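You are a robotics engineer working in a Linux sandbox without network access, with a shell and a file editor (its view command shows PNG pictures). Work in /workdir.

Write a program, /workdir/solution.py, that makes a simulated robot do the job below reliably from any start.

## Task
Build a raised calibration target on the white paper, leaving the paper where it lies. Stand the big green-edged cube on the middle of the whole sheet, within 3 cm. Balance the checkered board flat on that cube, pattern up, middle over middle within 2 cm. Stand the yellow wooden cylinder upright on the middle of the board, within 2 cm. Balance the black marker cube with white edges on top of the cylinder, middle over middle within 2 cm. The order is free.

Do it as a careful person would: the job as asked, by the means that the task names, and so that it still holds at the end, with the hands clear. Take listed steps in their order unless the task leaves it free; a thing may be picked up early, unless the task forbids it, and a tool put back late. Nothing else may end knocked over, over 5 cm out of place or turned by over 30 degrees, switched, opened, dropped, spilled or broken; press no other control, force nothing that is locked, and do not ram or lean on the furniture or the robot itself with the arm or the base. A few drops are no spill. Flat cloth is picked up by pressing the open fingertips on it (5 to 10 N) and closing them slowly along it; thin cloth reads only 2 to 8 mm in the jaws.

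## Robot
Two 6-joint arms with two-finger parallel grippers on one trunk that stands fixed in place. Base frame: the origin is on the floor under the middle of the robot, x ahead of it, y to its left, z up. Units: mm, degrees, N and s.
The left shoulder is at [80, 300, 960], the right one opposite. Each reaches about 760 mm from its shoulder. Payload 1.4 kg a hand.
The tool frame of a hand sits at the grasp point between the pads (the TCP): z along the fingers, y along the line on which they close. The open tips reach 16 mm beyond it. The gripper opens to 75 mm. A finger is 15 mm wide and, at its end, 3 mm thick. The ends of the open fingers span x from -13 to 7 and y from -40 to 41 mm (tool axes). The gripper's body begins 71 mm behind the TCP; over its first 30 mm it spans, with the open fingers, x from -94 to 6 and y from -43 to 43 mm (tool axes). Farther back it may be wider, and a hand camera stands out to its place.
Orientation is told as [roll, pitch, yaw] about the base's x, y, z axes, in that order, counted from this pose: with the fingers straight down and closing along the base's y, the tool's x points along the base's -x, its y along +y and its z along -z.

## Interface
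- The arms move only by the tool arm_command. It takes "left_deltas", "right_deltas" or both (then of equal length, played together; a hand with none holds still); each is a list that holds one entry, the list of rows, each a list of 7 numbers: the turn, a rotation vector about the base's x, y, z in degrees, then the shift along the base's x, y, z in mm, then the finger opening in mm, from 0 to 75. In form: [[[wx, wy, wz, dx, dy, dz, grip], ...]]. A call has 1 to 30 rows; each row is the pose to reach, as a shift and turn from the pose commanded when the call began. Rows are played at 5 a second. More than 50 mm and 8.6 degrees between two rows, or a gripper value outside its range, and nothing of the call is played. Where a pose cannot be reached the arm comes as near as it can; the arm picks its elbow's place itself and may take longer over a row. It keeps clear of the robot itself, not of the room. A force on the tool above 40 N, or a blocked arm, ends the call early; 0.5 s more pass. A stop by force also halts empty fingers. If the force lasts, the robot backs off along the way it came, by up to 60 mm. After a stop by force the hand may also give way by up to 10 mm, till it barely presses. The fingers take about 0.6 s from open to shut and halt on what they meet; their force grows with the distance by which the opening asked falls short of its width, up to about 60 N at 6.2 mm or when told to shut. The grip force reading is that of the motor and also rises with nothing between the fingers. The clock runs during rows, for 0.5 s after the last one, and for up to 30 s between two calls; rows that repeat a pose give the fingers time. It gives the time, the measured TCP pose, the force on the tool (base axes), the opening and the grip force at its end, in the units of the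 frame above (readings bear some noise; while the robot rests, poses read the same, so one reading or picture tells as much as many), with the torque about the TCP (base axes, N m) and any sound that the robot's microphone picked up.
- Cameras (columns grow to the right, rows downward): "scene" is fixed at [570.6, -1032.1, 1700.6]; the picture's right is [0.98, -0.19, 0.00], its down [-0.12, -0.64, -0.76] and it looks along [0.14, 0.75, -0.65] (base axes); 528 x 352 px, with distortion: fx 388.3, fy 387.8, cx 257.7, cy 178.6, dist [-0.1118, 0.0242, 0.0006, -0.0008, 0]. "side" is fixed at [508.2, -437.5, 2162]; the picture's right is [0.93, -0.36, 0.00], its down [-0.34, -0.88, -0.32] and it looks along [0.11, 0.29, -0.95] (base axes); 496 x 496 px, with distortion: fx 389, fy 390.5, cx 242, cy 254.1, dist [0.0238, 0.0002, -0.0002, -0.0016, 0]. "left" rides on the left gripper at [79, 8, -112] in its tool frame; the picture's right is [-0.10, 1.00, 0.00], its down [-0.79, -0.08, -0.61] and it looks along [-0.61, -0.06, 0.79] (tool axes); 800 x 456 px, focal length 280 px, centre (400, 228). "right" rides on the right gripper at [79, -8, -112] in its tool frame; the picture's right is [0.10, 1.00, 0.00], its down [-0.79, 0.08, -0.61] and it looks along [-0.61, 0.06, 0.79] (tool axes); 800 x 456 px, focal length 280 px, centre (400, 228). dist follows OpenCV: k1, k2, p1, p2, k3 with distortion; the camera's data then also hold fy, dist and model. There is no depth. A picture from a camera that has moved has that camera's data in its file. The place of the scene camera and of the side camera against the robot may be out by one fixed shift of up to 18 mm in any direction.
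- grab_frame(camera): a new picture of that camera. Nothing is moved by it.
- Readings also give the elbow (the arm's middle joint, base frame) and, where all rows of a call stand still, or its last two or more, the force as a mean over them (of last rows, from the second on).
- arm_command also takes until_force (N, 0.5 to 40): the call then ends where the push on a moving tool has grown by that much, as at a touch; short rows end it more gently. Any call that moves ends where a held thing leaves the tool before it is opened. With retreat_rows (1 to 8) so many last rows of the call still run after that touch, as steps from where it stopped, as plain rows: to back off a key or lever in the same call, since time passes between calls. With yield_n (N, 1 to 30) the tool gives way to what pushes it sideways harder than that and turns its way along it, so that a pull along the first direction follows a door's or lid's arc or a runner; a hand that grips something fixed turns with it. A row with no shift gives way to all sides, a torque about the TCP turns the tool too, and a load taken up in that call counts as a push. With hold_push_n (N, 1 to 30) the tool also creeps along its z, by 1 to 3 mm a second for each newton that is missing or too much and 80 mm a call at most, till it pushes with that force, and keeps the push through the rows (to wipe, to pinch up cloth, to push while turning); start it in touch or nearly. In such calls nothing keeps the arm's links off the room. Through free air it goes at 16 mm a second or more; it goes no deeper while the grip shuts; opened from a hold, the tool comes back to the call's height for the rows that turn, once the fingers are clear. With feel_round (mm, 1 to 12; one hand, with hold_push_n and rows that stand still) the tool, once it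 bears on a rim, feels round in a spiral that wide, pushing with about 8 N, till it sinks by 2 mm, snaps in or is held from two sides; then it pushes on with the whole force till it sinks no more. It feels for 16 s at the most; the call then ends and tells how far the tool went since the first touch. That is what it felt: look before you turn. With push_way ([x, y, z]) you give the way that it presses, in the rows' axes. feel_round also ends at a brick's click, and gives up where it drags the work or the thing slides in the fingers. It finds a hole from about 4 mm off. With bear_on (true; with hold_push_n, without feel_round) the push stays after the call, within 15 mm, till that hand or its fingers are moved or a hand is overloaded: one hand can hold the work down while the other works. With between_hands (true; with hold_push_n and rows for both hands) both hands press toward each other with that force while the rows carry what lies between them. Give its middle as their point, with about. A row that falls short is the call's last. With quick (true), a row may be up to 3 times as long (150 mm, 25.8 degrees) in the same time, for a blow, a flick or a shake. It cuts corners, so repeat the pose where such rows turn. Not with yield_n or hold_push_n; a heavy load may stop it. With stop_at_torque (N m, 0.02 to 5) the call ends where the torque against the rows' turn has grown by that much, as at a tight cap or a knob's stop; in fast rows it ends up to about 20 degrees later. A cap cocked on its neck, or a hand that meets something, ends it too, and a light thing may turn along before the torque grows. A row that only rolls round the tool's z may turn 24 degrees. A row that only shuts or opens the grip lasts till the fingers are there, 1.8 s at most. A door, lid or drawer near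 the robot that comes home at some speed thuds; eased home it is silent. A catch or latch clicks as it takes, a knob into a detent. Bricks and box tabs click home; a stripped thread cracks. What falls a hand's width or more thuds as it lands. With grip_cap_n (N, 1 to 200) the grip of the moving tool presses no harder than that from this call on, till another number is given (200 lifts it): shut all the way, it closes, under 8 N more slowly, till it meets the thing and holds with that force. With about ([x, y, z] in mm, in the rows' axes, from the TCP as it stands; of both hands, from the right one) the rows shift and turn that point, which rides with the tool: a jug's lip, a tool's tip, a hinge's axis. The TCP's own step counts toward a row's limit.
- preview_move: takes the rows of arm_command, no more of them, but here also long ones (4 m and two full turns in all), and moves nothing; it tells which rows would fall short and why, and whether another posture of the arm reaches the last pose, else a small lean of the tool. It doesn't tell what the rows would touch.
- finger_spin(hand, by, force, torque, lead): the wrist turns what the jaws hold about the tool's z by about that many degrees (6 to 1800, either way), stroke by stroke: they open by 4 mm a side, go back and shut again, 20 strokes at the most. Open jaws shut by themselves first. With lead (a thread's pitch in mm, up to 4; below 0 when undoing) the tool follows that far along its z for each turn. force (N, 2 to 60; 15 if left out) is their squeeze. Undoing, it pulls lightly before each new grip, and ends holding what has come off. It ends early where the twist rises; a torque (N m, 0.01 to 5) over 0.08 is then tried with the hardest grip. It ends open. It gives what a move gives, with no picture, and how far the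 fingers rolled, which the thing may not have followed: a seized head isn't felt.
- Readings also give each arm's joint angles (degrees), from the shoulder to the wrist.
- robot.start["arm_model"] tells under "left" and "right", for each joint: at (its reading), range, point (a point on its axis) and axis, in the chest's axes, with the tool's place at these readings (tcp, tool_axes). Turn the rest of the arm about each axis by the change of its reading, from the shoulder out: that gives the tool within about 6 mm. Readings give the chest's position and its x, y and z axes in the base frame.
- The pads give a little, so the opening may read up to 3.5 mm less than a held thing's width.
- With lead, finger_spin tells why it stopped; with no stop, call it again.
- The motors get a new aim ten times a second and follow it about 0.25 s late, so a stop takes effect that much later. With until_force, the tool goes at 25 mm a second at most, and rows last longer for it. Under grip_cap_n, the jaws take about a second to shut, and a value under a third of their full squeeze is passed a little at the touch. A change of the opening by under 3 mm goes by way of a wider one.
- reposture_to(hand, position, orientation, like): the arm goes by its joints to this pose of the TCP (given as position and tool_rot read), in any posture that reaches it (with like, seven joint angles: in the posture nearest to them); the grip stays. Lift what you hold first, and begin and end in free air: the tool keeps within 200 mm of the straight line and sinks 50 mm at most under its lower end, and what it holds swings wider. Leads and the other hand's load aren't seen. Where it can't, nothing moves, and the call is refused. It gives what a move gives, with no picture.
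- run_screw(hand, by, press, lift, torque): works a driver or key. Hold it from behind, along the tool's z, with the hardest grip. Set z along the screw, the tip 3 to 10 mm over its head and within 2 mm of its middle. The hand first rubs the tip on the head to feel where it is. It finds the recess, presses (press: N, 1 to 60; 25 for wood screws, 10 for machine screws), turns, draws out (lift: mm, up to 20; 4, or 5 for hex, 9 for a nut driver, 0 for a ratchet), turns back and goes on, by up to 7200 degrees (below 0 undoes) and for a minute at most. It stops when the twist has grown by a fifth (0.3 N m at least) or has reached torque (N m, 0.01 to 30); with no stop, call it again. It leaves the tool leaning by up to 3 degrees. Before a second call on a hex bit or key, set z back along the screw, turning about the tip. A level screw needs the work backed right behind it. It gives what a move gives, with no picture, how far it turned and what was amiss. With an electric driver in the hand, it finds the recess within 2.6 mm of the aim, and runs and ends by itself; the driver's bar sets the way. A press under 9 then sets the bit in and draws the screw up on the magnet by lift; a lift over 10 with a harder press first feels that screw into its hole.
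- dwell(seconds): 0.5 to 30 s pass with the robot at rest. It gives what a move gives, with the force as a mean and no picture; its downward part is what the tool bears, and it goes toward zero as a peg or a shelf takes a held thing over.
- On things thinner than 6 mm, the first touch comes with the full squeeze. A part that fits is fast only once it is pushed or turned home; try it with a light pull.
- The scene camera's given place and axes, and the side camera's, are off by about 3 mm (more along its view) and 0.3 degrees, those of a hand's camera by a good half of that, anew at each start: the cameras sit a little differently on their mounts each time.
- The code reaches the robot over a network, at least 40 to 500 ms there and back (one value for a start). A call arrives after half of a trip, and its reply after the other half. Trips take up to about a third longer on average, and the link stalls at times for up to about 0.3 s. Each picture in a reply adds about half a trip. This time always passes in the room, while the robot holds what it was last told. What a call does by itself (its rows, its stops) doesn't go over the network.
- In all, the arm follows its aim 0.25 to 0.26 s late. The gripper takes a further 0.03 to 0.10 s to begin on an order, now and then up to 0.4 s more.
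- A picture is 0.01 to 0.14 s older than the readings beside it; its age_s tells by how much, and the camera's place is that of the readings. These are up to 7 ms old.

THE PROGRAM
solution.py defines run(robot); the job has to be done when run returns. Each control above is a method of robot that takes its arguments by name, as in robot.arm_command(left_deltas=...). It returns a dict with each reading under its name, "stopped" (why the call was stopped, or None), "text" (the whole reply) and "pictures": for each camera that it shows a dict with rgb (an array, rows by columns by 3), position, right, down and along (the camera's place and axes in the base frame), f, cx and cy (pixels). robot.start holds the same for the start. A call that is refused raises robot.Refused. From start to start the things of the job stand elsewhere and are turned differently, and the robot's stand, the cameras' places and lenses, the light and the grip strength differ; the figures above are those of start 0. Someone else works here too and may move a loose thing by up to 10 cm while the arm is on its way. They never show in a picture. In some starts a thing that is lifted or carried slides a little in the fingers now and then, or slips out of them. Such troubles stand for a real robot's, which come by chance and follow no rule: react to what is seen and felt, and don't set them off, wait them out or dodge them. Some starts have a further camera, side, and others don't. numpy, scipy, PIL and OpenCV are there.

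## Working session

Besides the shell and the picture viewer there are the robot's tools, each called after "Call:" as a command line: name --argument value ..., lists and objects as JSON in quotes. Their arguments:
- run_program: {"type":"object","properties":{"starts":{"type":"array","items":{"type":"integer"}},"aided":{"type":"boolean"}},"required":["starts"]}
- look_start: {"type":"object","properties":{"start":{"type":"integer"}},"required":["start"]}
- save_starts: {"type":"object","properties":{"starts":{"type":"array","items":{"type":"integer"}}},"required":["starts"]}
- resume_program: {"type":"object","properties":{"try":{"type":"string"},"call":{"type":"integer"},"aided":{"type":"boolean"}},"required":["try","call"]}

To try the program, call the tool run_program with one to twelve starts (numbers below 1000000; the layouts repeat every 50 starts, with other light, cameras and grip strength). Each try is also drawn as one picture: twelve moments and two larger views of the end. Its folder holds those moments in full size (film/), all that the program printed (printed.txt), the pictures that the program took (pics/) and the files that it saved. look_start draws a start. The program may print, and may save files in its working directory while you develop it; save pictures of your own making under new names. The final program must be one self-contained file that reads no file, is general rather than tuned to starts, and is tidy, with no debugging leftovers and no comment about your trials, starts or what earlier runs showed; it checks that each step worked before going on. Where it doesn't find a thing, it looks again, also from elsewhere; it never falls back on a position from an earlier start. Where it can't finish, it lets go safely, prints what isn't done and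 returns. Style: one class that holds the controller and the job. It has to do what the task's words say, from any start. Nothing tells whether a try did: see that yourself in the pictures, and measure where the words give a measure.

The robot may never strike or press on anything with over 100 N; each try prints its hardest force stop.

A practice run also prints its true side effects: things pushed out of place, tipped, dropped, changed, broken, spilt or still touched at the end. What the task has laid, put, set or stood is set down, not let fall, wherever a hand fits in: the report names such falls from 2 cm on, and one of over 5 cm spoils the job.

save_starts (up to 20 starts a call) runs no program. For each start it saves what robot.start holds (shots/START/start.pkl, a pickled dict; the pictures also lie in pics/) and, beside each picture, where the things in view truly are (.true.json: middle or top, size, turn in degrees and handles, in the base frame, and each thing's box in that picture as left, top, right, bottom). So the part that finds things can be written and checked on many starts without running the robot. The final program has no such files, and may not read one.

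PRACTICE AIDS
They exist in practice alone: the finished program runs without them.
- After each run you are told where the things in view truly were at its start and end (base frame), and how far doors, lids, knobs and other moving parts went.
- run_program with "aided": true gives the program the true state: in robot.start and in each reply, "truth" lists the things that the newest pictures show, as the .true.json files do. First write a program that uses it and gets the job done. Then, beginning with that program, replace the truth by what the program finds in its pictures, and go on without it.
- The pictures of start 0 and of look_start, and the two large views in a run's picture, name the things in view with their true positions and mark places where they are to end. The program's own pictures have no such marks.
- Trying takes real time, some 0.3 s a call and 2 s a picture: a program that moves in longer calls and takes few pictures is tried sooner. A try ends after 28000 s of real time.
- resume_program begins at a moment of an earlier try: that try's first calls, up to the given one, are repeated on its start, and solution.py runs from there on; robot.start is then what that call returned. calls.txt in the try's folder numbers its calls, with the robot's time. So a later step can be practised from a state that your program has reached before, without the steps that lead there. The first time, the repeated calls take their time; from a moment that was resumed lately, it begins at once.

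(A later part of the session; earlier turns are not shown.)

Call:
run_program --starts '[101,102,103,106,116,118,121,123,124,125,127,128]' --aided true

```text
start 101: the program ran to its end; ended at 596 s after 247 calls; force stops 0; side effects: none; picture: runs/027_start101/film.png
truly, at the start (base frame, mm): test cube middle [600.0, 204.0, 890.0], turned 48.0 degrees; workbench top top [764.0, -80.0, 860.0], turned -90.0 degrees; calibration board middle [481.0, -282.0, 869.0], turned -90.0 degrees; wooden cylinder middle [666.0, -239.0, 895.0], turned 23.0 degrees; marker cube middle [413.0, 80.0, 885.0], turned -168.0 degrees; test cube middle [664.0, -400.0, 880.0], turned -90.0 degrees; paper sheet middle [630.0, -30.0, 860.0], its own corners [[527.0, 113.0, 860.0], [517.0, -166.0, 861.0], [733.0, -173.0, 860.0], [743.0, 106.0, 861.0]], 100% lying open
truly, at the end (base frame, mm): test cube middle [617.0, -9.0, 890.0], turned 19.0 degrees; workbench top top [764.0, -80.0, 860.0], turned -90.0 degrees; calibration board middle [617.0, -9.0, 929.0], turned -16.0 degrees; wooden cylinder middle [613.0, -12.0, 973.0], turned 128.0 degrees; marker cube middle [616.0, -10.0, 1033.0], turned -173.0 degrees; test cube middle [664.0, -400.0, 880.0], turned -90.0 degrees
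Setback: test drop.
Setback: test drop.
offsets [24.7  1.   2.3  0.9]

start 102: the program ran to its end; ended at 371 s after 173 calls; force stops 0; side effects: yellow roller tipped; picture: runs/027_start102/film.png
truly, at the start (base frame, mm): test cube middle [483.0, 290.0, 890.0], turned 101.0 degrees; workbench top top [764.0, -30.0, 860.0], turned -90.0 degrees; calibration board middle [481.0, -319.0, 869.0], turned -90.0 degrees; wooden cylinder middle [653.0, -178.0, 895.0], turned 151.0 degrees; marker cube middle [479.0, 11.0, 885.0], turned -169.0 degrees; test cube middle [667.0, -350.0, 880.0], turned -90.0 degrees; paper sheet middle [630.0, 20.0, 860.0], its own corners [[527.0, 163.0, 860.0], [517.0, -116.0, 861.0], [733.0, -123.0, 860.0], [743.0, 156.0, 861.0]], 100% lying open
truly, at the end (base frame, mm): test cube middle [632.0, 18.0, 890.0], turned 48.0 degrees; workbench top top [764.0, -30.0, 860.0], turned -90.0 degrees; calibration board middle [634.0, 20.0, 929.0], turned -89.0 degrees; wooden cylinder middle [633.0, 21.0, 973.0], turned -90.0 degrees; marker cube middle [638.0, 23.0, 1033.0], turned -148.0 degrees; test cube middle [667.0, -350.0, 880.0], turned -90.0 degrees
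Setback: test drop.
offsets [1.7 2.2 1.9 4.2]

start 103: the program ran to its end; ended at 445 s after 179 calls; force stops 0; side effects: none; picture: runs/027_start103/film.png
truly, at the start (base frame, mm): test cube middle [530.0, 232.0, 890.0], turned -151.0 degrees; workbench top top [764.0, -30.0, 860.0], turned -90.0 degrees; calibration board middle [494.0, -307.0, 869.0], turned -90.0 degrees; wooden cylinder middle [593.0, -169.0, 895.0], turned 71.0 degrees; marker cube middle [446.0, -8.0, 885.0], turned -11.0 degrees; test cube middle [658.0, -350.0, 880.0], turned -90.0 degrees; paper sheet middle [630.0, 20.0, 860.0], its own corners [[527.0, 163.0, 860.0], [517.0, -116.0, 861.0], [733.0, -123.0, 860.0], [743.0, 156.0, 861.0]], 100% lying open
truly, at the end (base frame, mm): test cube middle [649.0, -13.0, 890.0], turned 105.0 degrees; workbench top top [764.0, -30.0, 860.0], turned -90.0 degrees; calibration board middle [649.0, -12.0, 929.0], turned -104.0 degrees; wooden cylinder middle [645.0, -12.0, 973.0], turned 24.0 degrees; marker cube middle [650.0, -11.0, 1033.0], turned 24.0 degrees; test cube middle [658.0, -350.0, 880.0], turned -90.0 degrees
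Setback: test drop.
Setback: the paper is not where it was.
offsets [2.5 1.6 1.5 3.9]

start 106: the program ran to its end; ended at 352 s after 148 calls; force stops 0; side effects: none; picture: runs/027_start106/film.png
truly, at the start (base frame, mm): test cube middle [528.0, 220.0, 890.0], turned -108.0 degrees; workbench top top [764.0, -80.0, 860.0], turned -90.0 degrees; calibration board middle [444.0, -370.0, 869.0], turned -90.0 degrees; wooden cylinder middle [561.0, -341.0, 895.0], turned -126.0 degrees; marker cube middle [414.0, 159.0, 885.0], turned -23.0 degrees; test cube middle [670.0, -400.0, 880.0], turned -90.0 degrees; paper sheet middle [630.0, -30.0, 860.0], its own corners [[527.0, 113.0, 860.0], [517.0, -166.0, 861.0], [733.0, -173.0, 860.0], [743.0, 106.0, 861.0]], 100% lying open
truly, at the end (base frame, mm): test cube middle [633.0, -31.0, 890.0], turned -122.0 degrees; workbench top top [764.0, -80.0, 860.0], turned -90.0 degrees; calibration board middle [632.0, -30.0, 929.0], turned 8.0 degrees; wooden cylinder middle [630.0, -32.0, 973.0], turned -179.0 degrees; marker cube middle [631.0, -34.0, 1033.0], turned -33.0 degrees; test cube middle [670.0, -400.0, 880.0], turned -90.0 degrees
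Setback: test drop.
offsets [3.2 1.2 2.1 1.5]

start 116: the program ran to its end; ended at 367 s after 162 calls; force stops 0; side effects: yellow roller tipped; picture: runs/027_start116/film.png
truly, at the start (base frame, mm): test cube middle [420.0, 271.0, 890.0], turned -160.0 degrees; workbench top top [764.0, -130.0, 860.0], turned -90.0 degrees; calibration board middle [457.0, -248.0, 869.0], turned -90.0 degrees; wooden cylinder middle [659.0, -289.0, 895.0], turned -144.0 degrees; marker cube middle [487.0, 16.0, 885.0], turned -14.0 degrees; test cube middle [654.0, -450.0, 880.0], turned -90.0 degrees; paper sheet middle [630.0, -80.0, 860.0], its own corners [[527.0, 63.0, 860.0], [517.0, -216.0, 861.0], [733.0, -223.0, 860.0], [743.0, 56.0, 861.0]], 100% lying open
truly, at the end (base frame, mm): test cube middle [632.0, -85.0, 890.0], turned 124.0 degrees; workbench top top [764.0, -130.0, 860.0], turned -90.0 degrees; calibration board middle [631.0, -83.0, 929.0], turned -24.0 degrees; wooden cylinder middle [630.0, -82.0, 973.0], turned 141.0 degrees; marker cube middle [633.0, -81.0, 1033.0], turned 32.0 degrees; test cube middle [654.0, -450.0, 880.0], turned -90.0 degrees
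Setback: test drop.
Setback: the place for the checkered board has moved.
Setback: test drop.
offsets [3.6 0.5 2.3 3.9]

start 118: the program ran to its end; ended at 780 s after 285 calls; force stops 0; side effects: none; picture: runs/027_start118/film.png
truly, at the start (base frame, mm): test cube middle [505.0, 274.0, 890.0], turned -136.0 degrees; workbench top top [764.0, -130.0, 860.0], turned -90.0 degrees; calibration board middle [535.0, -358.0, 869.0], turned -90.0 degrees; wooden cylinder middle [678.0, -298.0, 895.0], turned -160.0 degrees; marker cube middle [483.0, -31.0, 885.0], turned -150.0 degrees; test cube middle [675.0, -450.0, 880.0], turned -90.0 degrees; paper sheet middle [630.0, -80.0, 860.0], its own corners [[527.0, 63.0, 860.0], [517.0, -216.0, 861.0], [733.0, -223.0, 860.0], [743.0, 56.0, 861.0]], 100% lying open
truly, at the end (base frame, mm): test cube middle [632.0, -76.0, 890.0], turned -164.0 degrees; workbench top top [764.0, -130.0, 860.0], turned -90.0 degrees; calibration board middle [631.0, -75.0, 929.0], turned -31.0 degrees; wooden cylinder middle [630.0, -75.0, 973.0], turned -160.0 degrees; marker cube middle [632.0, -75.0, 1033.0], turned -155.0 degrees; test cube middle [675.0, -450.0, 880.0], turned -90.0 degrees
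truly, parts that move: clear button slides from 0 (shut) to 3 (open) mm: -0 at the start, -0 to -0 on the way, -0 at the end
Setback: test drop.
Setback: test drop.
Setback: the checkered board is not to be seen.
Setback: the checkered board is not to be seen.
offsets [2.9 1.1 1.4 1.9]

start 121: the program ran to its end; ended at 350 s after 150 calls; force stops 0; side effects: none; picture: runs/027_start121/film.png
truly, at the start (base frame, mm): test cube middle [523.0, 291.0, 890.0], turned 73.0 degrees; workbench top top [714.0, 20.0, 860.0], turned -90.0 degrees; calibration board middle [404.0, -242.0, 869.0], turned -90.0 degrees; wooden cylinder middle [711.0, -119.0, 895.0], turned 15.0 degrees; marker cube middle [394.0, 195.0, 885.0], turned 13.0 degrees; test cube middle [622.0, -300.0, 880.0], turned -90.0 degrees
truly, at the end (base frame, mm): test cube middle [580.0, 69.0, 890.0], turned 67.0 degrees; workbench top top [714.0, 20.0, 860.0], turned -90.0 degrees; calibration board middle [580.0, 72.0, 929.0], turned 9.0 degrees; wooden cylinder middle [582.0, 73.0, 973.0], turned 6.0 degrees; marker cube middle [585.0, 71.0, 1033.0], turned 67.0 degrees; test cube middle [622.0, -300.0, 880.0], turned -90.0 degrees
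Setback: test drop.
offsets [0.6 2.6 3.1 2.6]

start 123: the program ran to its end; ended at 375 s after 166 calls; force stops 0; side effects: none; picture: runs/027_start123/film.png
truly, at the start (base frame, mm): test cube middle [525.0, 258.0, 890.0], turned 123.0 degrees; workbench top top [764.0, -30.0, 860.0], turned -90.0 degrees; calibration board middle [452.0, -330.0, 869.0], turned -90.0 degrees; wooden cylinder middle [591.0, -295.0, 895.0], turned -68.0 degrees; marker cube middle [426.0, 172.0, 885.0], turned -117.0 degrees; test cube middle [651.0, -350.0, 880.0], turned -90.0 degrees; paper sheet middle [630.0, 20.0, 860.0], its own corners [[527.0, 163.0, 860.0], [517.0, -116.0, 861.0], [733.0, -123.0, 860.0], [743.0, 156.0, 861.0]], 100% lying open
truly, at the end (base frame, mm): test cube middle [635.0, 15.0, 890.0], turned 133.0 degrees; workbench top top [764.0, -30.0, 860.0], turned -90.0 degrees; calibration board middle [635.0, 16.0, 929.0], turned 0.0 degrees; wooden cylinder middle [635.0, 14.0, 973.0], turned 103.0 degrees; marker cube middle [641.0, 10.0, 1033.0], turned -114.0 degrees; test cube middle [651.0, -350.0, 880.0], turned -90.0 degrees
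Setback: test drop.
offsets [5.6 1.2 2.2 6.2]

start 124: the program ran to its end; ended at 341 s after 152 calls; force stops 0; side effects: none; picture: runs/027_start124/film.png
truly, at the start (base frame, mm): test cube middle [475.0, 255.0, 890.0], turned -145.0 degrees; workbench top top [764.0, -80.0, 860.0], turned -90.0 degrees; calibration board middle [433.0, -255.0, 869.0], turned -90.0 degrees; wooden cylinder middle [548.0, -234.0, 895.0], turned -130.0 degrees; marker cube middle [457.0, 19.0, 885.0], turned -42.0 degrees; test cube middle [655.0, -400.0, 880.0], turned -90.0 degrees; paper sheet middle [630.0, -30.0, 860.0], its own corners [[527.0, 113.0, 860.0], [517.0, -166.0, 861.0], [733.0, -173.0, 860.0], [743.0, 106.0, 861.0]], 100% lying open
truly, at the end (base frame, mm): test cube middle [633.0, -33.0, 890.0], turned 132.0 degrees; workbench top top [764.0, -80.0, 860.0], turned -90.0 degrees; calibration board middle [633.0, -32.0, 929.0], turned -96.0 degrees; wooden cylinder middle [627.0, -27.0, 973.0], turned 6.0 degrees; marker cube middle [629.0, -28.0, 1033.0], turned -32.0 degrees; test cube middle [655.0, -400.0, 880.0], turned -90.0 degrees
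Setback: test drop.
offsets [2.9 0.9 5.1 1. ]

start 125: the program ran to its end; ended at 352 s after 170 calls; force stops 0; side effects: none; picture: runs/027_start125/film.png
truly, at the start (base frame, mm): test cube middle [621.0, 370.0, 890.0], turned 129.0 degrees; workbench top top [764.0, 20.0, 860.0], turned -90.0 degrees; calibration board middle [536.0, -250.0, 869.0], turned -90.0 degrees; wooden cylinder middle [588.0, -130.0, 895.0], turned -107.0 degrees; marker cube middle [463.0, 26.0, 885.0], turned 2.0 degrees; test cube middle [687.0, -300.0, 880.0], turned -90.0 degrees; paper sheet middle [630.0, 70.0, 860.0], its own corners [[527.0, 213.0, 860.0], [517.0, -66.0, 861.0], [733.0, -73.0, 860.0], [743.0, 206.0, 861.0]], 100% lying open
truly, at the end (base frame, mm): test cube middle [633.0, 67.0, 890.0], turned 50.0 degrees; workbench top top [764.0, 20.0, 860.0], turned -90.0 degrees; calibration board middle [632.0, 66.0, 929.0], turned -96.0 degrees; wooden cylinder middle [631.0, 67.0, 973.0], turned -108.0 degrees; marker cube middle [633.0, 67.0, 1033.0], turned -40.0 degrees
Setback: test drop.
Setback: test drop.
offsets [3.7 2.  1.1 1.4]

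start 127: the program ran to its end; ended at 235 s after 92 calls; force stops 0; side effects: none; picture: runs/027_start127/film.png
truly, at the start (base frame, mm): test cube middle [549.0, 258.0, 890.0], turned -64.0 degrees; workbench top top [764.0, 20.0, 860.0], turned -90.0 degrees; calibration board middle [511.0, -257.0, 869.0], turned -90.0 degrees; wooden cylinder middle [608.0, -123.0, 895.0], turned 56.0 degrees; marker cube middle [454.0, 145.0, 885.0], turned 147.0 degrees; test cube middle [680.0, -300.0, 880.0], turned -90.0 degrees; paper sheet middle [630.0, 70.0, 860.0], its own corners [[527.0, 213.0, 860.0], [517.0, -66.0, 861.0], [733.0, -73.0, 860.0], [743.0, 206.0, 861.0]], 100% lying open
truly, at the end (base frame, mm): test cube middle [622.0, 130.0, 890.0], turned -128.0 degrees; workbench top top [764.0, 20.0, 860.0], turned -90.0 degrees; calibration board middle [648.0, -19.0, 869.0], turned -20.0 degrees; wooden cylinder middle [608.0, -123.0, 895.0], turned 56.0 degrees; marker cube middle [454.0, 145.0, 885.0], turned 147.0 degrees; test cube middle [680.0, -300.0, 880.0], turned -90.0 degrees
Setback: test drop.
Setback: no way to take the green cube.
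Setback: no way to take the green cube.
Setback: no way to take the green cube.
Setback: no way to take the green cube.
Setback: no way to take the green cube.
Setback: no way to take the green cube.
Setback: no way to take the green cube.
Setback: no way to take the green cube.
Setback: no way to take the green cube.
Setback: no way to take the green cube.
Setback: no way to take the green cube.
Setback: no way to take the green cube.
Setback: no way to take the green cube.
Setback: no way to take the green cube.
offsets [inf inf inf inf]

start 128: the program ran to its end; ended at 552 s after 249 calls; force stops 0; side effects: none; picture: runs/027_start128/film.png
truly, at the start (base frame, mm): test cube middle [560.0, 233.0, 890.0], turned 152.0 degrees; workbench top top [764.0, -30.0, 860.0], turned -90.0 degrees; calibration board middle [529.0, -249.0, 869.0], turned -90.0 degrees; wooden cylinder middle [642.0, -265.0, 895.0], turned -12.0 degrees; marker cube middle [481.0, 86.0, 885.0], turned 106.0 degrees; test cube middle [649.0, -350.0, 880.0], turned -90.0 degrees; paper sheet middle [630.0, 20.0, 860.0], its own corners [[527.0, 163.0, 860.0], [517.0, -116.0, 861.0], [733.0, -123.0, 860.0], [743.0, 156.0, 861.0]], 100% lying open
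truly, at the end (base frame, mm): test cube middle [616.0, 1.0, 890.0], turned 124.0 degrees; workbench top top [764.0, -30.0, 860.0], turned -90.0 degrees; calibration board middle [619.0, 2.0, 929.0], turned -8.0 degrees; wooden cylinder middle [619.0, 2.0, 973.0], turned -33.0 degrees; marker cube middle [620.0, 4.0, 1033.0], turned 122.0 degrees; test cube middle [649.0, -350.0, 880.0], turned -90.0 degrees
Setback: test drop.
Setback: test drop.
offsets [0.5 1.7 0.8 1.3]
```

```bash
cd /workdir/runs; for s in 127 103 128; do echo == $s; grep -E "Setback|TROUBLE|RESTATE|NO PLAN|PLAN|DROP|look" 027_start$s/log.txt | cut -c1-200 | sed -n '8,60p'; done
```

```text
== 127
[21 51s] look7 r  pap[-11.6   5.1   0.3] boa[-10.7   4.2   0.2] gre[-12.5   5.1  -0. ] mar[-12.1   4.5   0.1] blu[-9.   4.9 -0.2]
[24 60s] look8 r  pap[-11.8   5.7   0.3] boa[-10.5   4.7   0.2] gre[-12.8   5.5  -0.1] mar[-12.3   4.9   0.1] edge 367.3
[24 60s] PLAN green direct left ease 1.06 pitch 43 heading 25 offsets [inf inf inf inf] grip [0. 0. 3.]
[28 70s] look9 l  pap[-11.8   5.8   0.3] gre[-12.9   5.6  -0.1]
[30 74s] look10 l  pap[-12.    6.4   0.3] gre[-13.2   6.   -0.1] mar[-12.5   5.3   0.1]
[32 77s] look11 l  pap[-12.1   6.7   0.3] gre[-13.4   6.2  -0.1]
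[36 88s] look12 l  pap[-11.9   6.3   0.3] boa[-10.2   5.    0.2] gre[-11.7   6.   -1.2]t3/4 cyl[-10.5   5.9  -0.1] grip[ 4.6  0.4  1.7  0.  -3.6 -0.1]
[38 92s] look13 l  pap[-11.8   6.2   0.3] boa[-10.1   5.    0.2] gre[-11.7   5.7  -0.9] cyl[-10.4   5.8  -0.1] grip[-0.  -0.1 -0.1 -0.  -0.  -0. ]
[43 106s] look14 l  pap[-13.9   6.6   0.4] boa[-9.6  4.3  0.3] gre[-12.3   7.5   0.4] cyl[-9.8  5.  -0.1]
[43 106s] PLAN board pull right ease 1.04 pitch 21 heading 0 offsets [3.8 inf inf inf] grip 
[47 117s] look15 r  pap[-13.6   6.7   0.5] boa[-9.4  4.4  0.3] gre[-12.2   7.3   0.2] cyl[-9.7  5.5 -0. ] blu[-7.1  5.4 -0.2]
[49 121s] look16 r  pap[-13.6   6.7   0.5] cyl[-9.9  5.8 -0. ] blu[-7.1  5.3 -0.2]
[51 126s] look17 r  pap[-13.6   6.5   0.5] cyl[-10.    5.8  -0. ] blu[-7.2  5.  -0.2]
[54 133s] look18 r  pap[-13.4   6.4   0.5] boa[-12.2   4.9   0.1] gre[-12.3   7.3   0.2] blu[-7.2  5.  -0.3]
[58 144s] look19 r  boa[-10.7   4.    0.1] mar[-11.5   4.7   0.2] cyl[-10.    5.7  -0. ] edge 367.2
[58 144s] PLAN board pull right ease 1.04 pitch 9 heading -13 offsets [3.4 inf inf inf] grip 
[61 149s] look20 r  pap[-13.4   6.3   0.5] boa[-10.8   4.1   0.1] gre[-12.4   6.9   0.1]
[63 153s] look21 r  pap[-13.3   6.2   0.5] boa[-10.8   4.    0.1] gre[-12.4   6.9   0.1]
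[65 157s] look22 r  pap[-13.3   6.2   0.6] boa[-10.9   4.1   0.1] gre[-12.4   6.9   0.1]
[69 165s] look23 r  pap[-13.    6.    0.6] boa[-11.3   4.8   0. ] gre[-12.2   6.8   0.1]
[73 174s] look24 r  boa[-10.8   4.4   0. ] mar[-11.4   4.5   0.2] edge 367.5
[73 174s] PLAN board direct left ease 0.93 pitch 75 heading -60 offsets [3.1 inf inf inf] grip [-59. -39.   0.]
[78 188s] look25 l  boa[-11.    4.5   0. ] edge 367.9
[80 192s] look26 l  boa[-11.    4.5   0. ]
[82 196s] look27 l  boa[-10.8   4.5   0. ]
[85 208s] DROP board 0.76 [616.6  -2.4 966.1]
[87 213s] Setback test drop
[91 226s] look28 r  pap[-14.    4.2   0.6] boa[-13.6   5.    1. ] gre[-12.8   4.7   0.9] mar[-11.5   4.5   0.2] cyl[-9.9  5.5 -0.1]
[91 226s] PLAN green direct left ease -0.30 pitch 36 heading -38 offsets [inf inf inf inf] grip [0. 0. 3.]
[91 226s] Setback no way to take the green cube
[92 234s] PLAN green direct left ease -0.30 pitch 36 heading -38 offsets [inf inf inf inf] grip [0. 0. 3.]
[92 234s] Setback no way to take the green cube
[92 234s] PLAN green direct left ease -0.30 pitch 44 heading -38 offsets [inf inf inf inf] grip [0. 0. 3.]
[92 234s] Setback no way to take the green cube
[92 234s] PLAN green direct left ease -0.30 pitch 44 heading -38 offsets [inf inf inf inf] grip [ 0.  0. 13.]
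[92 234s] Setback no way to take the green cube
[92 234s] PLAN green direct left ease -0.30 pitch 40 heading -38 offsets [inf inf inf inf] grip [0. 0. 3.]
[92 234s] Setback no way to take the green cube
[92 234s] PLAN green direct left ease -0.30 pitch 60 heading -38 offsets [inf inf inf inf] grip [0. 0. 3.]
[92 234s] Setback no way to take the green cube
[92 234s] PLAN green direct left ease -0.30 pitch 48 heading -38 offsets [inf inf inf inf] grip [0. 0. 3.]
[92 234s] Setback no way to take the green cube
[92 234s] PLAN green direct left ease -0.30 pitch 52 heading -38 offsets [inf inf inf inf] grip [0. 0. 3.]
[92 234s] Setback no way to take the green cube
[92 234s] PLAN green direct left ease -0.30 pitch 48 heading -38 offsets [inf inf inf inf] grip [0. 0. 3.]
[92 234s] Setback no way to take the green cube
[92 234s] PLAN green direct left ease -0.30 pitch 36 heading -38 offsets [inf inf inf inf] grip [0. 0. 3.]
[92 234s] Setback no way to take the green cube
[92 234s] PLAN green direct left ease -0.30 pitch 32 heading -38 offsets [inf inf inf inf] grip [0. 0. 3.]
[92 234s] Setback no way to take the green cube
[92 234s] PLAN green direct left ease -0.30 pitch 60 heading -38 offsets [inf inf inf inf] grip [ 0.  0. 13.]
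[92 234s] Setback no way to take the green cube
[92 234s] PLAN green direct left ease -0.30 pitch 32 heading -38 offsets [inf inf inf inf] grip [0. 0. 3.]
== 103
[21 50s] look7 r  pap[-11.8   3.    0.4] boa[-10.6   1.3   0.2] gre[-13.    2.9   0.1] mar[-11.6   2.1  -0.1] cyl[-10.6   2.4  -0.1] blu[-8.4  1.5 -0.1]
[24 60s] look8 r  pap[-11.7   3.4   0.4] boa[-10.6   1.8   0.2] mar[-11.5   2.5  -0.1] edge 368.1
[24 60s] PLAN green direct left ease 1.06 pitch 47 heading 29 offsets [inf inf inf inf] grip [0. 0. 3.]
[28 69s] look9 l  pap[-11.5   3.7   0.4] gre[-12.7   3.5   0.1]
[30 73s] look10 l  pap[-11.4   3.9   0.4] gre[-12.6   3.6   0. ]
[32 77s] look11 l  pap[-11.5   4.4   0.4] gre[-12.9   4.    0. ]
[35 87s] DROP green 0.41 [572.3 153.9 921.2]
[37 91s] Setback test drop
[39 94s] look12 l  gre[-11.6   2.4   1.2]t2/3 grip[29.   1.2 17.  -0.  -1.3  0.7]
[41 105s] look13 r  gre[-11.1   3.4   1.5]t3/3 mar[-11.3   3.2  -0.1] cyl[-9.9  3.5 -0.1] grip[-0.2  1.7 -0.5 -0.7 -0.3  0.2]
[41 105s] Setback the paper is not where it was
[45 119s] look14 r  pap[-10.7   4.1   0.3] gre[-11.3   4.4   0.3]t2/2 mar[-11.4   3.1  -0.1] cyl[-10.1   3.2  -0.2] grip[ 2.4 -0.   1.4  0.5  0.2 -0.6] edge 370.0
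[48 130s] look15 l  pap[-10.8   3.8   0.4] gre[-10.8   4.2  -0.4] cyl[-10.    3.1  -0.2] grip[-2.2 -2.1 -1.1  0.1 -0.3  0.4]
[50 134s] look16 l  pap[-10.9   3.8   0.4] gre[-10.9   3.8  -0.8] cyl[-10.    3.   -0.2] grip[-0.  -0.2  0.   0.1 -0.   0.1]
[55 147s] look17 l  pap[-12.    3.5   0.4] gre[-12.    3.7   0.1]
[55 147s] PLAN green direct right ease 1.06 pitch 51 heading 1 offsets [inf inf inf inf] grip [0. 0. 3.]
[59 162s] look18 r  pap[-11.9   3.8   0.4] gre[-12.1   3.2   0. ] mar[-12.1   3.3  -0.1] cyl[-10.8   3.4  -0.2] blu
[61 167s] look19 r  pap[-12.    3.6   0.5] gre[-12.2   3.1  -0. ] mar[-11.9   3.2  -0.1] cyl[-10.7   3.2  -0.1] blu
[63 171s] look20 r  gre[-12.2   3.1  -0. ] mar[-12.    3.1  -0.1] cyl[-10.8   3.1  -0.1] blu
[67 182s] look21 r  pap[-12.    3.2   0.5] gre[-11.8   3.4  -0.5] grip[ 1.4  1.4 -0.3 -0.  -0.   0.1]
[70 188s] look22 r  pap[-12.    3.2   0.5] gre[-12.2   3.1  -0.2] grip[ 0.  0. -0. -0. -0. -0.]
[75 201s] look23 r  pap[-13.5   3.9   0.6] gre[-12.9   4.5   0.6] cyl[-11.3   3.4  -0.1]
[75 201s] PLAN board pull right ease 1.04 pitch 18 heading 0 offsets [2.6 inf inf inf] grip 
[78 208s] look24 r  pap[-13.3   4.    0.6] boa[-11.2   2.7   0.2] gre[-12.9   4.4   0.5] cyl[-11.3   3.5  -0.1] blu[-9.1  2.9 -0.2]
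[81 214s] look25 r  pap[-13.3   4.    0.6] boa[-11.3   2.7   0.3] gre[-12.8   4.4   0.5] cyl[-11.3   3.6  -0.1] blu[-9.2  3.  -0.2]
[83 218s] look26 r  pap[-13.3   3.9   0.6] boa[-11.5   2.6   0.3] gre[-12.8   4.3   0.5] cyl[-11.5   3.5  -0.1]
[87 227s] look27 r  pap[-13.5   4.    0.6] boa[-12.7   1.6   0.1] gre[-12.9   4.2   0.4]
[91 235s] look28 r  pap[-13.7   4.    0.7] boa[-11.6   2.6   0.1] gre[-13.1   4.1   0.4]
[95 244s] look29 r  boa[-11.6   2.4   0.1] mar[-13.1   3.5  -0.1] edge 366.3
[95 244s] PLAN board pull right ease 1.04 pitch 9 heading 0 offsets [2.7 inf inf inf] grip 
[98 249s] look30 r  pap[-13.6   4.    0.7] boa[-11.8   2.4   0.1] gre[-13.    4.    0.4] blu[-9.8  2.9 -0.3]
[100 253s] look31 r  pap[-13.6   4.    0.7] boa[-11.9   2.3   0.1] gre[-12.9   4.    0.3]
[102 256s] look32 r  pap[-13.6   4.    0.7] boa[-12.    2.3   0.1] gre[-12.9   3.9   0.3]
[105 262s] look33 r  pap[-13.7   4.    0.7] boa[-12.5   3.2   0.1] gre[-13.    3.9   0.3]
[109 270s] look34 r  pap[-13.8   4.    0.7] boa[-12.4   2.9   0.1] mar[-13.3   3.6  -0.2] edge 366.4
[109 270s] PLAN board direct left ease 0.93 pitch 75 heading -60 offsets [2.8 inf inf inf] grip [-59. -39.   0.]
[114 285s] look35 l  boa[-12.6   2.8   0.2] edge 366.2
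[116 289s] look36 l  boa[-12.6   2.9   0.2] edge 365.6
[118 293s] look37 l  boa[-12.5   2.8   0.2]
[122 306s] look38 l  gre[-13.    4.    0.3] grip[0. 0. 0. 0. 0. 0.]
[124 312s] look39 r  pap[-13.7   4.1   0.7] boa[-13.7   4.1  -0.5]t1/1 gre[-13.    4.1   0.3] grip[10.2 -0.2  6.5  0.2  5.  -0.2] edge 364.5
[126 315s] look40 l  pap[-13.6   4.2   0.7] gre[-13.    4.1   0.3] grip[0. 0. 0. 0. 0. 0.]
[128 319s] look41 r  pap[-13.6   4.3   0.7] boa[-13.2   5.   -0.6]t0/1 gre[-13.    4.1   0.3] grip[ 0.3  0.1 -0.5  0.   0.   0.1]
[133 332s] look42 l  pap[-13.6   4.3   0.7] gre[-13.    4.1   0.3]
[135 336s] look43 r  pap[-13.7   4.    0.7] boa[-14.5   3.2   0.4] mar[-13.5   3.2  -0.2] edge 364.5
[135 336s] PLAN cylinder direct right ease 1.05 pitch 60 heading 71 offsets [2.6 1.5 inf inf] grip [ 0.  0. 20.]
[140 350s] look44 r  pap[-13.6   3.9   0.7] gre[-13.    3.8   0.3] mar[-13.6   3.1  -0.1] cyl[-12.3   3.2  -0.2]
[142 355s] look45 r  pap[-13.5   3.9   0.7] mar[-13.7   3.1  -0.1] cyl[-12.3   3.2  -0.2]
[146 364s] look46 r  pap[-13.5   3.8   0.7] mar[-13.7   3.1  -0.1] cyl[-12.3   3.3  -0.2]
[150 375s] look47 r  boa[-14.2   3.7   0.3] cyl[-11.    4.8  -0.3]t0/1 grip[-1.6  0.6  0.5  0.1 -0.  -0.1]
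[152 379s] look48 r  boa[-14.2   3.8   0.3] cyl[-11.3   4.5  -0. ] grip[ 0.3 -0.  -0.3  0.1 -0.  -0.2]
[157 391s] look49 r  boa[-14.2   3.1   0.3] cyl[-11.1   3.6   0.3]
[157 391s] PLAN marker direct right ease 1.06 pitch 68 heading -10 offsets [2.5 1.7 1.8 inf] grip [ 0.  0. 10.]
== 128
[21 46s] look7 r  pap[-9.4 -1.8  0.2] boa[-10.   -2.3   0.2] mar[-9.5 -1.5  0.1] cyl[-8.9 -2.2 -0.1] blu[-8.4 -3.2 -0.1]
[24 54s] look8 r  pap[-9.8 -1.7  0.2] boa[-10.4  -2.2   0.2] gre[-9.7 -1.4 -0. ] mar[-9.9 -1.5  0.1] cyl[-9.3 -2.1 -0.1] edge 368.5
[24 54s] PLAN green direct left ease 1.06 pitch 51 heading -28 offsets [inf inf inf inf] grip [0. 0. 3.]
[28 63s] look9 l  pap[-9.3 -2.   0.2] gre[-9.1 -1.6 -0. ] mar[-9.3 -1.6  0.1] cyl[-9.2 -2.4 -0.1]
[30 68s] look10 l  pap[-9.2 -1.8  0.2] gre[-9.  -1.5 -0. ] mar[-9.2 -1.5  0.1]
[33 74s] look11 l  pap[-9.2 -1.7  0.2] gre[-9.  -1.4 -0. ] mar[-9.2 -1.4  0.1] cyl[-9.1 -2.2 -0.1]
[37 83s] look12 l  pap[-9.2 -1.7  0.2] gre[-8.8 -1.9 -0.3] cyl[-9.3 -2.1 -0. ] grip[ 1.3 -1.9 -0.1 -0.1 -0.   0.1]
[39 88s] look13 l  pap[-9.1 -1.7  0.2] gre[-9.2 -1.5  0. ] cyl[-9.3 -2.1 -0. ] grip[ 0.  -0.  -0.1  0.  -0.   0.1]
[44 99s] look14 l  pap[-10.    0.3   0.3] gre[-8.5  0.6  0.5] mar[-8.4 -0.6  0.1]
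[44 99s] PLAN board pull right ease 1.04 pitch 24 heading 0 offsets [2.2 inf inf inf] grip 
[48 111s] look15 r  pap[-9.7  0.5  0.4] boa[-8.  -1.2  0.3] gre[-8.2  0.3  0.3] cyl[-7.2 -0.9  0. ] blu[-5.7 -2.1 -0.2]
[50 115s] look16 r  pap[-9.7  0.1  0.4] boa[-8.3 -1.5  0.4] gre[-8.3  0.   0.3] cyl[-7.4 -1.2  0. ] blu[-5.9 -2.4 -0.2]
[52 118s] look17 r  pap[-9.8 -0.1  0.4] boa[-8.5 -1.6  0.4] gre[-8.4 -0.1  0.3] cyl[-7.5 -1.4  0.1] blu[-6.1 -2.6 -0.3]
[56 126s] look18 r  pap[-9.9 -0.2  0.4] boa[-9.4 -1.4  0. ] gre[-8.8 -0.1  0.2] cyl[-7.8 -1.4  0.1]
[61 135s] look19 r  pap[-10.5  -0.5   0.5] boa[-10.6  -0.7   0.1] gre[-9.4 -0.2  0.2] cyl[-8.6 -1.6  0. ]
[65 144s] look20 r  pap[-10.5  -0.4   0.4] boa[-10.3  -0.8   0.1] mar[-9.2 -1.   0.1] edge 369.4
[65 144s] PLAN board pull right ease 1.04 pitch 10 heading 0 offsets [ 2. inf inf inf] grip 
[68 148s] look21 r  pap[-10.5  -0.4   0.4] boa[-10.7  -0.8   0.1] gre[-9.4 -0.2  0.2] mar[-9.3 -0.9  0.1] cyl[-8.7 -1.5  0. ]
[70 152s] look22 r  pap[-10.4  -0.4   0.4] boa[-10.7  -0.9   0.2] gre[-9.4 -0.2  0.2]
[72 154s] look23 r  pap[-10.4  -0.4   0.4] boa[-10.8  -0.9   0.1] gre[-9.4 -0.3  0.2]
[75 159s] look24 r  pap[-10.5  -0.5   0.4] boa[-10.4  -1.3   0.1] gre[-9.6 -0.3  0.2]
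[79 166s] look25 r  pap[-10.4  -0.5   0.4] boa[-9.5 -1.3  0.2] mar[-9.4 -0.9  0. ] edge 369.4
[79 166s] PLAN board direct left ease 0.98 pitch 83 heading -75 offsets [ 2. inf inf inf] grip [-59. -39.   0.]
[84 180s] look26 l  boa[-9.4 -1.4  0.2]
[86 183s] look27 l 
[90 190s] look28 l 
[93 200s] DROP board 0.56 [ 587.2 -130.6  957. ]
[95 204s] Setback test drop
[99 217s] look29 r  pap[-10.4  -0.6   0.5] gre[-9.6 -0.3  0.2] mar[-9.5 -1.   0. ] cyl[-8.7 -1.6  0. ] blu[-7.5 -2.8 -0.3]
[101 221s] look30 r  pap[-10.4  -0.6   0.5] boa[-9.9 -2.1  0. ] gre[-9.6 -0.4  0.2] mar[-9.5 -0.9  0. ] cyl[-8.7 -1.6  0. ] blu[-7.6 -2.7 -0.4]
[101 221s] PLAN board pull right ease 1.04 pitch 48 heading 43 offsets [ 2. inf inf inf] grip 
[104 226s] look31 r  pap[-10.1  -0.2   0.4] boa[-9.9 -1.5  0.1] gre[-9.4  0.1  0.2]
[108 234s] look32 r  pap[-10.1  -0.4   0.4] boa[-10.   -1.7   0.1] gre[-9.5 -0.1  0.2]
[113 243s] look33 r  boa[-10.   -1.8   0.1] gre[-9.5 -0.2  0.2]
[118 254s] look34 r  gre[-11.    4.5   0.7] mar[-9.4 -0.6  0. ] cyl[-8.8 -1.4  0. ] blu[-7.7 -2.7 -0.4]
[122 264s] look35 r  boa[-11.4  -0.3   0.1] gre[-12.8   2.2   0.7] mar[-10.1  -0.4  -0. ] cyl[-9.8 -1.3  0. ]
[124 267s] look36 r  boa[-11.7  -0.7   0.2] mar[-10.2  -0.3  -0. ] edge 368.0
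[124 267s] PLAN green direct left ease 1.04 pitch 55 heading -56 offsets [25.3  inf  inf  inf] grip [0. 0. 3.]
[128 278s] look37 l  boa[-11.6  -0.9   0.3] gre[-10.4  -0.2   0.7] cyl[-9.9 -1.3  0.1]
[128 278s] PLAN green direct left ease 1.04 pitch 55 heading -65 offsets [25.3  inf  inf  inf] grip [0. 0. 3.]
[131 282s] look38 l  boa[-11.5  -0.9   0.3] gre[-10.3   0.3   0.7] cyl[-9.9 -1.2  0.1]
[133 286s] look39 l  gre[-10.1   0.    0.6] mar[-10.3  -0.3  -0. ]
[136 291s] look40 l  gre[-10.2  -0.3   0.6]
[140 300s] look41 l  boa[-11.4  -0.9   0.4] gre[-9.8  0.8  0.6] grip[ 0.3 -1.2 -0.2 -0.  -0.   0. ]
[142 305s] look42 r  pap[-10.   -0.3   0.3] gre[-9.6 -0.2  0.1] mar[-10.3  -0.3  -0. ] grip[ 0.3 -0.1  0.3 -0.1 -0.4 -0.2] edge 368.5
[144 309s] look43 l  pap[-10.5  -0.8   0.4] gre[-10.1  -0.8   0.3] grip[-0.4  0.2 -0.5  0.  -0.   0.1]
[149 320s] look44 l  pap[-10.4  -0.8   0.5] gre[-10.7   0.5   0.7] mar[-10.3  -0.5  -0. ]
[149 320s] PLAN board pull right ease 1.04 pitch 13 heading 0 offsets [0.7 inf inf inf] grip 
[153 331s] look45 r  pap[-10.4  -0.8   0.5] boa[-11.4  -0.8   0.4] gre[-10.8  -0.    0.6] mar[-10.3  -0.4  -0. ] blu[-8.7 -2.7 -0.4]
[155 334s] look46 r  pap[-10.4  -0.8   0.5] boa[-11.5  -0.7   0.4] mar[-10.3  -0.4  -0. ] blu[-8.6 -2.7 -0.4]
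[157 337s] look47 r  pap[-10.4  -0.8   0.5] boa[-11.5  -0.7   0.4] mar[-10.4  -0.4  -0. ] blu[-8.5 -2.8 -0.4]
[161 344s] look48 r  pap[-10.6  -0.9   0.5] boa[-11.5   0.5  -0. ] mar[-10.4  -0.3  -0. ] blu[-8.6 -2.8 -0.5]
[165 352s] look49 r  pap[-10.6  -0.8   0.6] boa[-11.4   0.3   0.1] gre[-9.9 -0.1  0.6] cyl[-10.1  -1.2   0.1] blu[-8.6 -2.7 -0.5] edge 368.5
```

View /workdir/runs/027_start127/film.png

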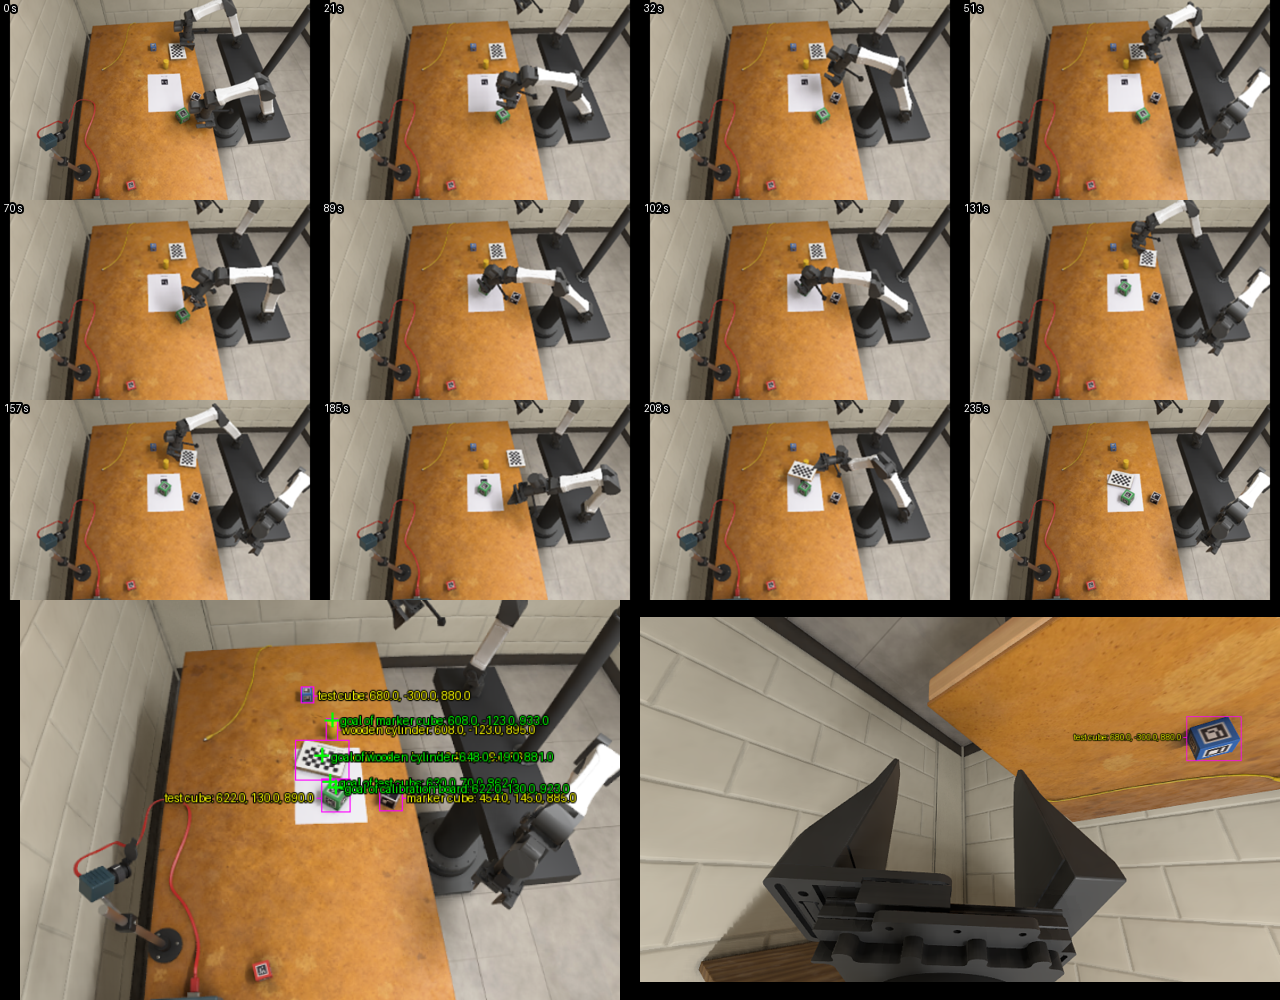

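```bash
cd /workdir/runs; for r in 011 014 019 020 026; do for d in ${r}_*; do grep -H -E "Setback|TROUBLE" $d/log.txt 2>/dev/null | cut -c1-220; done; done; echo; for s in 102 116 106 121 123 124; do echo == $s; grep -E -A6 "DROP cyl" 027_start$s/log.txt | grep -E "DROP|look|PLAN" | cut -c1-220; done
```

```text
014_start10/log.txt:[78 175s] TROUBLE stopped in row 15 (left hand): the arm was blocked; the commanded pose is now the measured one 15 []
014_start10/log.txt:[78 175s] Setback the left hand stopped in row 15 (left hand): the arm was blocked; the commanded pose is now the measured one
014_start10/log.txt:[80 180s] TROUBLE fell short 19 ['right hand out of reach, approached as far as the arm can: row 12 (row 12: the arm would meet the other arm; short by 32.0 mm and 4.0 degrees)']
014_start10/log.txt:[80 180s] Setback the right hand fell short
014_start10/log.txt:[81 181s] TROUBLE fell short 8 ['left hand out of reach, approached as far as the arm can: row 1 (row 1: the arm would meet the other arm; short by 4.0 mm and 0.0 degrees)']
014_start10/log.txt:[81 181s] Setback the left hand fell short
014_start10/log.txt:[82 182s] TROUBLE fell short 9 ['right hand out of reach, approached as far as the arm can: row 1 (row 1: the arm would meet the other arm; short by 12.0 mm and 1.0 degrees)']
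014_start10/log.txt:[82 182s] Setback the right hand fell short
014_start10/log.txt:[83 183s] TROUBLE fell short 10 ['left hand out of reach, approached as far as the arm can: row 1 (row 1: the arm would meet the other arm; short by 4.0 mm and 0.0 degrees)']
014_start10/log.txt:[83 183s] Setback the left hand fell short
014_start10/log.txt:[86 190s] Setback the checkered board cannot be set down as it is held
014_start10/log.txt:[87 194s] TROUBLE stopped in row 10 (left hand): the arm was blocked; the commanded pose is now the measured one 10 []
014_start10/log.txt:[87 194s] Setback the left hand stopped in row 10 (left hand): the arm was blocked; the commanded pose is now the measured one
014_start10/log.txt:[88 197s] TROUBLE fell short 21 ['right hand out of reach, approached as far as the arm can: row 15 (row 15: the arm would meet the other arm; short by 19.0 mm and 2.0 degrees)']
014_start10/log.txt:[88 197s] Setback the right hand fell short
014_start10/log.txt:[90 204s] TROUBLE fell short 19 ['right hand out of reach, approached as far as the arm can: row 11 (row 11: the arm would meet the other arm; short by 5.0 mm and 1.0 degrees)']
014_start10/log.txt:[90 204s] Setback the right hand fell short
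014_start10/log.txt:[92 211s] TROUBLE fell short 20 ['right hand out of reach, approached as far as the arm can: row 11 (row 11: the arm would meet the other arm; short by 5.0 mm and 0.0 degrees)']
014_start10/log.txt:[92 211s] Setback the right hand fell short
014_start10/log.txt:[93 212s] TROUBLE stopped in row 2 (left hand): the arm was blocked; the commanded pose is now the measured one 9 ['left hand out of reach, approached as far as the arm can: row 1 (row 1: the arm woul
014_start10/log.txt:[93 212s] Setback the left hand stopped in row 2 (left hand): the arm was blocked; the commanded pose is now the measured one
014_start10/log.txt:[96 220s] Setback the checkered board cannot be set down as it is held
014_start10/log.txt:[97 222s] TROUBLE stopped in row 9 (left hand): the arm was blocked; the commanded pose is now the measured one 9 []
014_start10/log.txt:[97 222s] Setback the left hand stopped in row 9 (left hand): the arm was blocked; the commanded pose is now the measured one
014_start10/log.txt:[98 226s] TROUBLE fell short 19 ['right hand out of reach, approached as far as the arm can: row 12 (row 12: the arm would meet the other arm; short by 30.0 mm and 4.0 degrees)']
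014_start10/log.txt:[98 226s] Setback the right hand fell short
014_start10/log.txt:[99 226s] TROUBLE fell short 9 ['left hand out of reach, approached as far as the arm can: row 1 (row 1: the arm would meet the other arm; short by 3.0 mm and 0.0 degrees)']
014_start10/log.txt:[99 226s] Setback the left hand fell short
014_start10/log.txt:[102 234s] Setback the checkered board cannot be set down as it is held
014_start10/log.txt:[103 237s] TROUBLE stopped in row 10 (left hand): the arm was blocked; the commanded pose is now the measured one 10 []
014_start10/log.txt:[103 237s] Setback the left hand stopped in row 10 (left hand): the arm was blocked; the commanded pose is now the measured one
014_start10/log.txt:[106 246s] Setback the checkered board cannot be set down as it is held
014_start10/log.txt:[107 249s] TROUBLE stopped in row 9 (left hand): the arm was blocked; the commanded pose is now the measured one 9 []
014_start10/log.txt:[107 249s] Setback the left hand stopped in row 9 (left hand): the arm was blocked; the commanded pose is now the measured one
014_start10/log.txt:[110 257s] Setback the checkered board cannot be set down as it is held
014_start10/log.txt:[112 263s] TROUBLE fell short 20 ['right hand out of reach, approached as far as the arm can: row 13 (row 13: the arm would meet the other arm; short by 38.0 mm and 7.0 degrees)']
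014_start10/log.txt:[112 263s] Setback the right hand fell short
014_start10/log.txt:[113 264s] TROUBLE fell short 8 ['left hand out of reach, approached as far as the arm can: row 2 (row 2: the arm would meet the other arm; short by 9.0 mm and 0.0 degrees)']
014_start10/log.txt:[113 264s] Setback the left hand fell short
014_start10/log.txt:[114 265s] TROUBLE fell short 9 ['right hand out of reach, approached as far as the arm can: row 1 (row 1: the arm would meet the other arm; short by 9.0 mm and 2.0 degrees)']
014_start10/log.txt:[114 265s] Setback the right hand fell short
014_start10/log.txt:[115 266s] TROUBLE fell short 10 ['left hand out of reach, approached as far as the arm can: row 1 (row 1: the arm would meet the other arm; short by 4.0 mm and 0.0 degrees)']
014_start10/log.txt:[115 266s] Setback the left hand fell short
014_start10/log.txt:[116 266s] TROUBLE fell short 9 ['right hand out of reach, approached as far as the arm can: row 1 (row 1: the arm would meet the other arm; short by 9.0 mm and 2.0 degrees)']
014_start10/log.txt:[116 266s] Setback the right hand fell short
014_start10/log.txt:[117 267s] TROUBLE fell short 10 ['left hand out of reach, approached as far as the arm can: row 2 (row 2: the arm would meet the other arm; short by 5.0 mm and 1.0 degrees)']
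014_start10/log.txt:[117 267s] Setback the left hand fell short
014_start10/log.txt:[118 271s] Setback the checkered board cannot be set down as it is held
014_start10/log.txt:[119 274s] TROUBLE stopped in row 9 (left hand): the arm was blocked; the commanded pose is now the measured one 9 []
014_start10/log.txt:[119 274s] Setback the left hand stopped in row 9 (left hand): the arm was blocked; the commanded pose is now the measured one
019_start10/log.txt:[93 200s] TROUBLE stopped in row 14 (left hand): the arm was blocked; the commanded pose is now the measured one 14 []
019_start6/log.txt:[47 106s] Setback the right hand is held up
019_start60/log.txt:[70 163s] TROUBLE stopped in row 14 (left hand): the arm was blocked; the commanded pose is now the measured one 14 []
026_start170/log.txt:[98 219s] Setback the cylinder cannot be set down as it is held

== 102
[104 219s] DROP cylinder 0.85 [ 640.7  -11.1 1005.2]
== 116
[112 259s] DROP cylinder 0.95 [ 573.9 -311.7  931.2]
== 106
[101 235s] DROP cylinder 0.57 [ 621.6 -174.1  944.7]
== 121
[103 238s] DROP cylinder 0.95 [ 584.9   62.8 1005. ]
== 123
[99 221s] DROP cylinder 0.89 [ 635.4   -6.2 1008. ]
== 124
[100 213s] DROP cylinder 0.36 [ 579.8 -183.5  955.7]
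```

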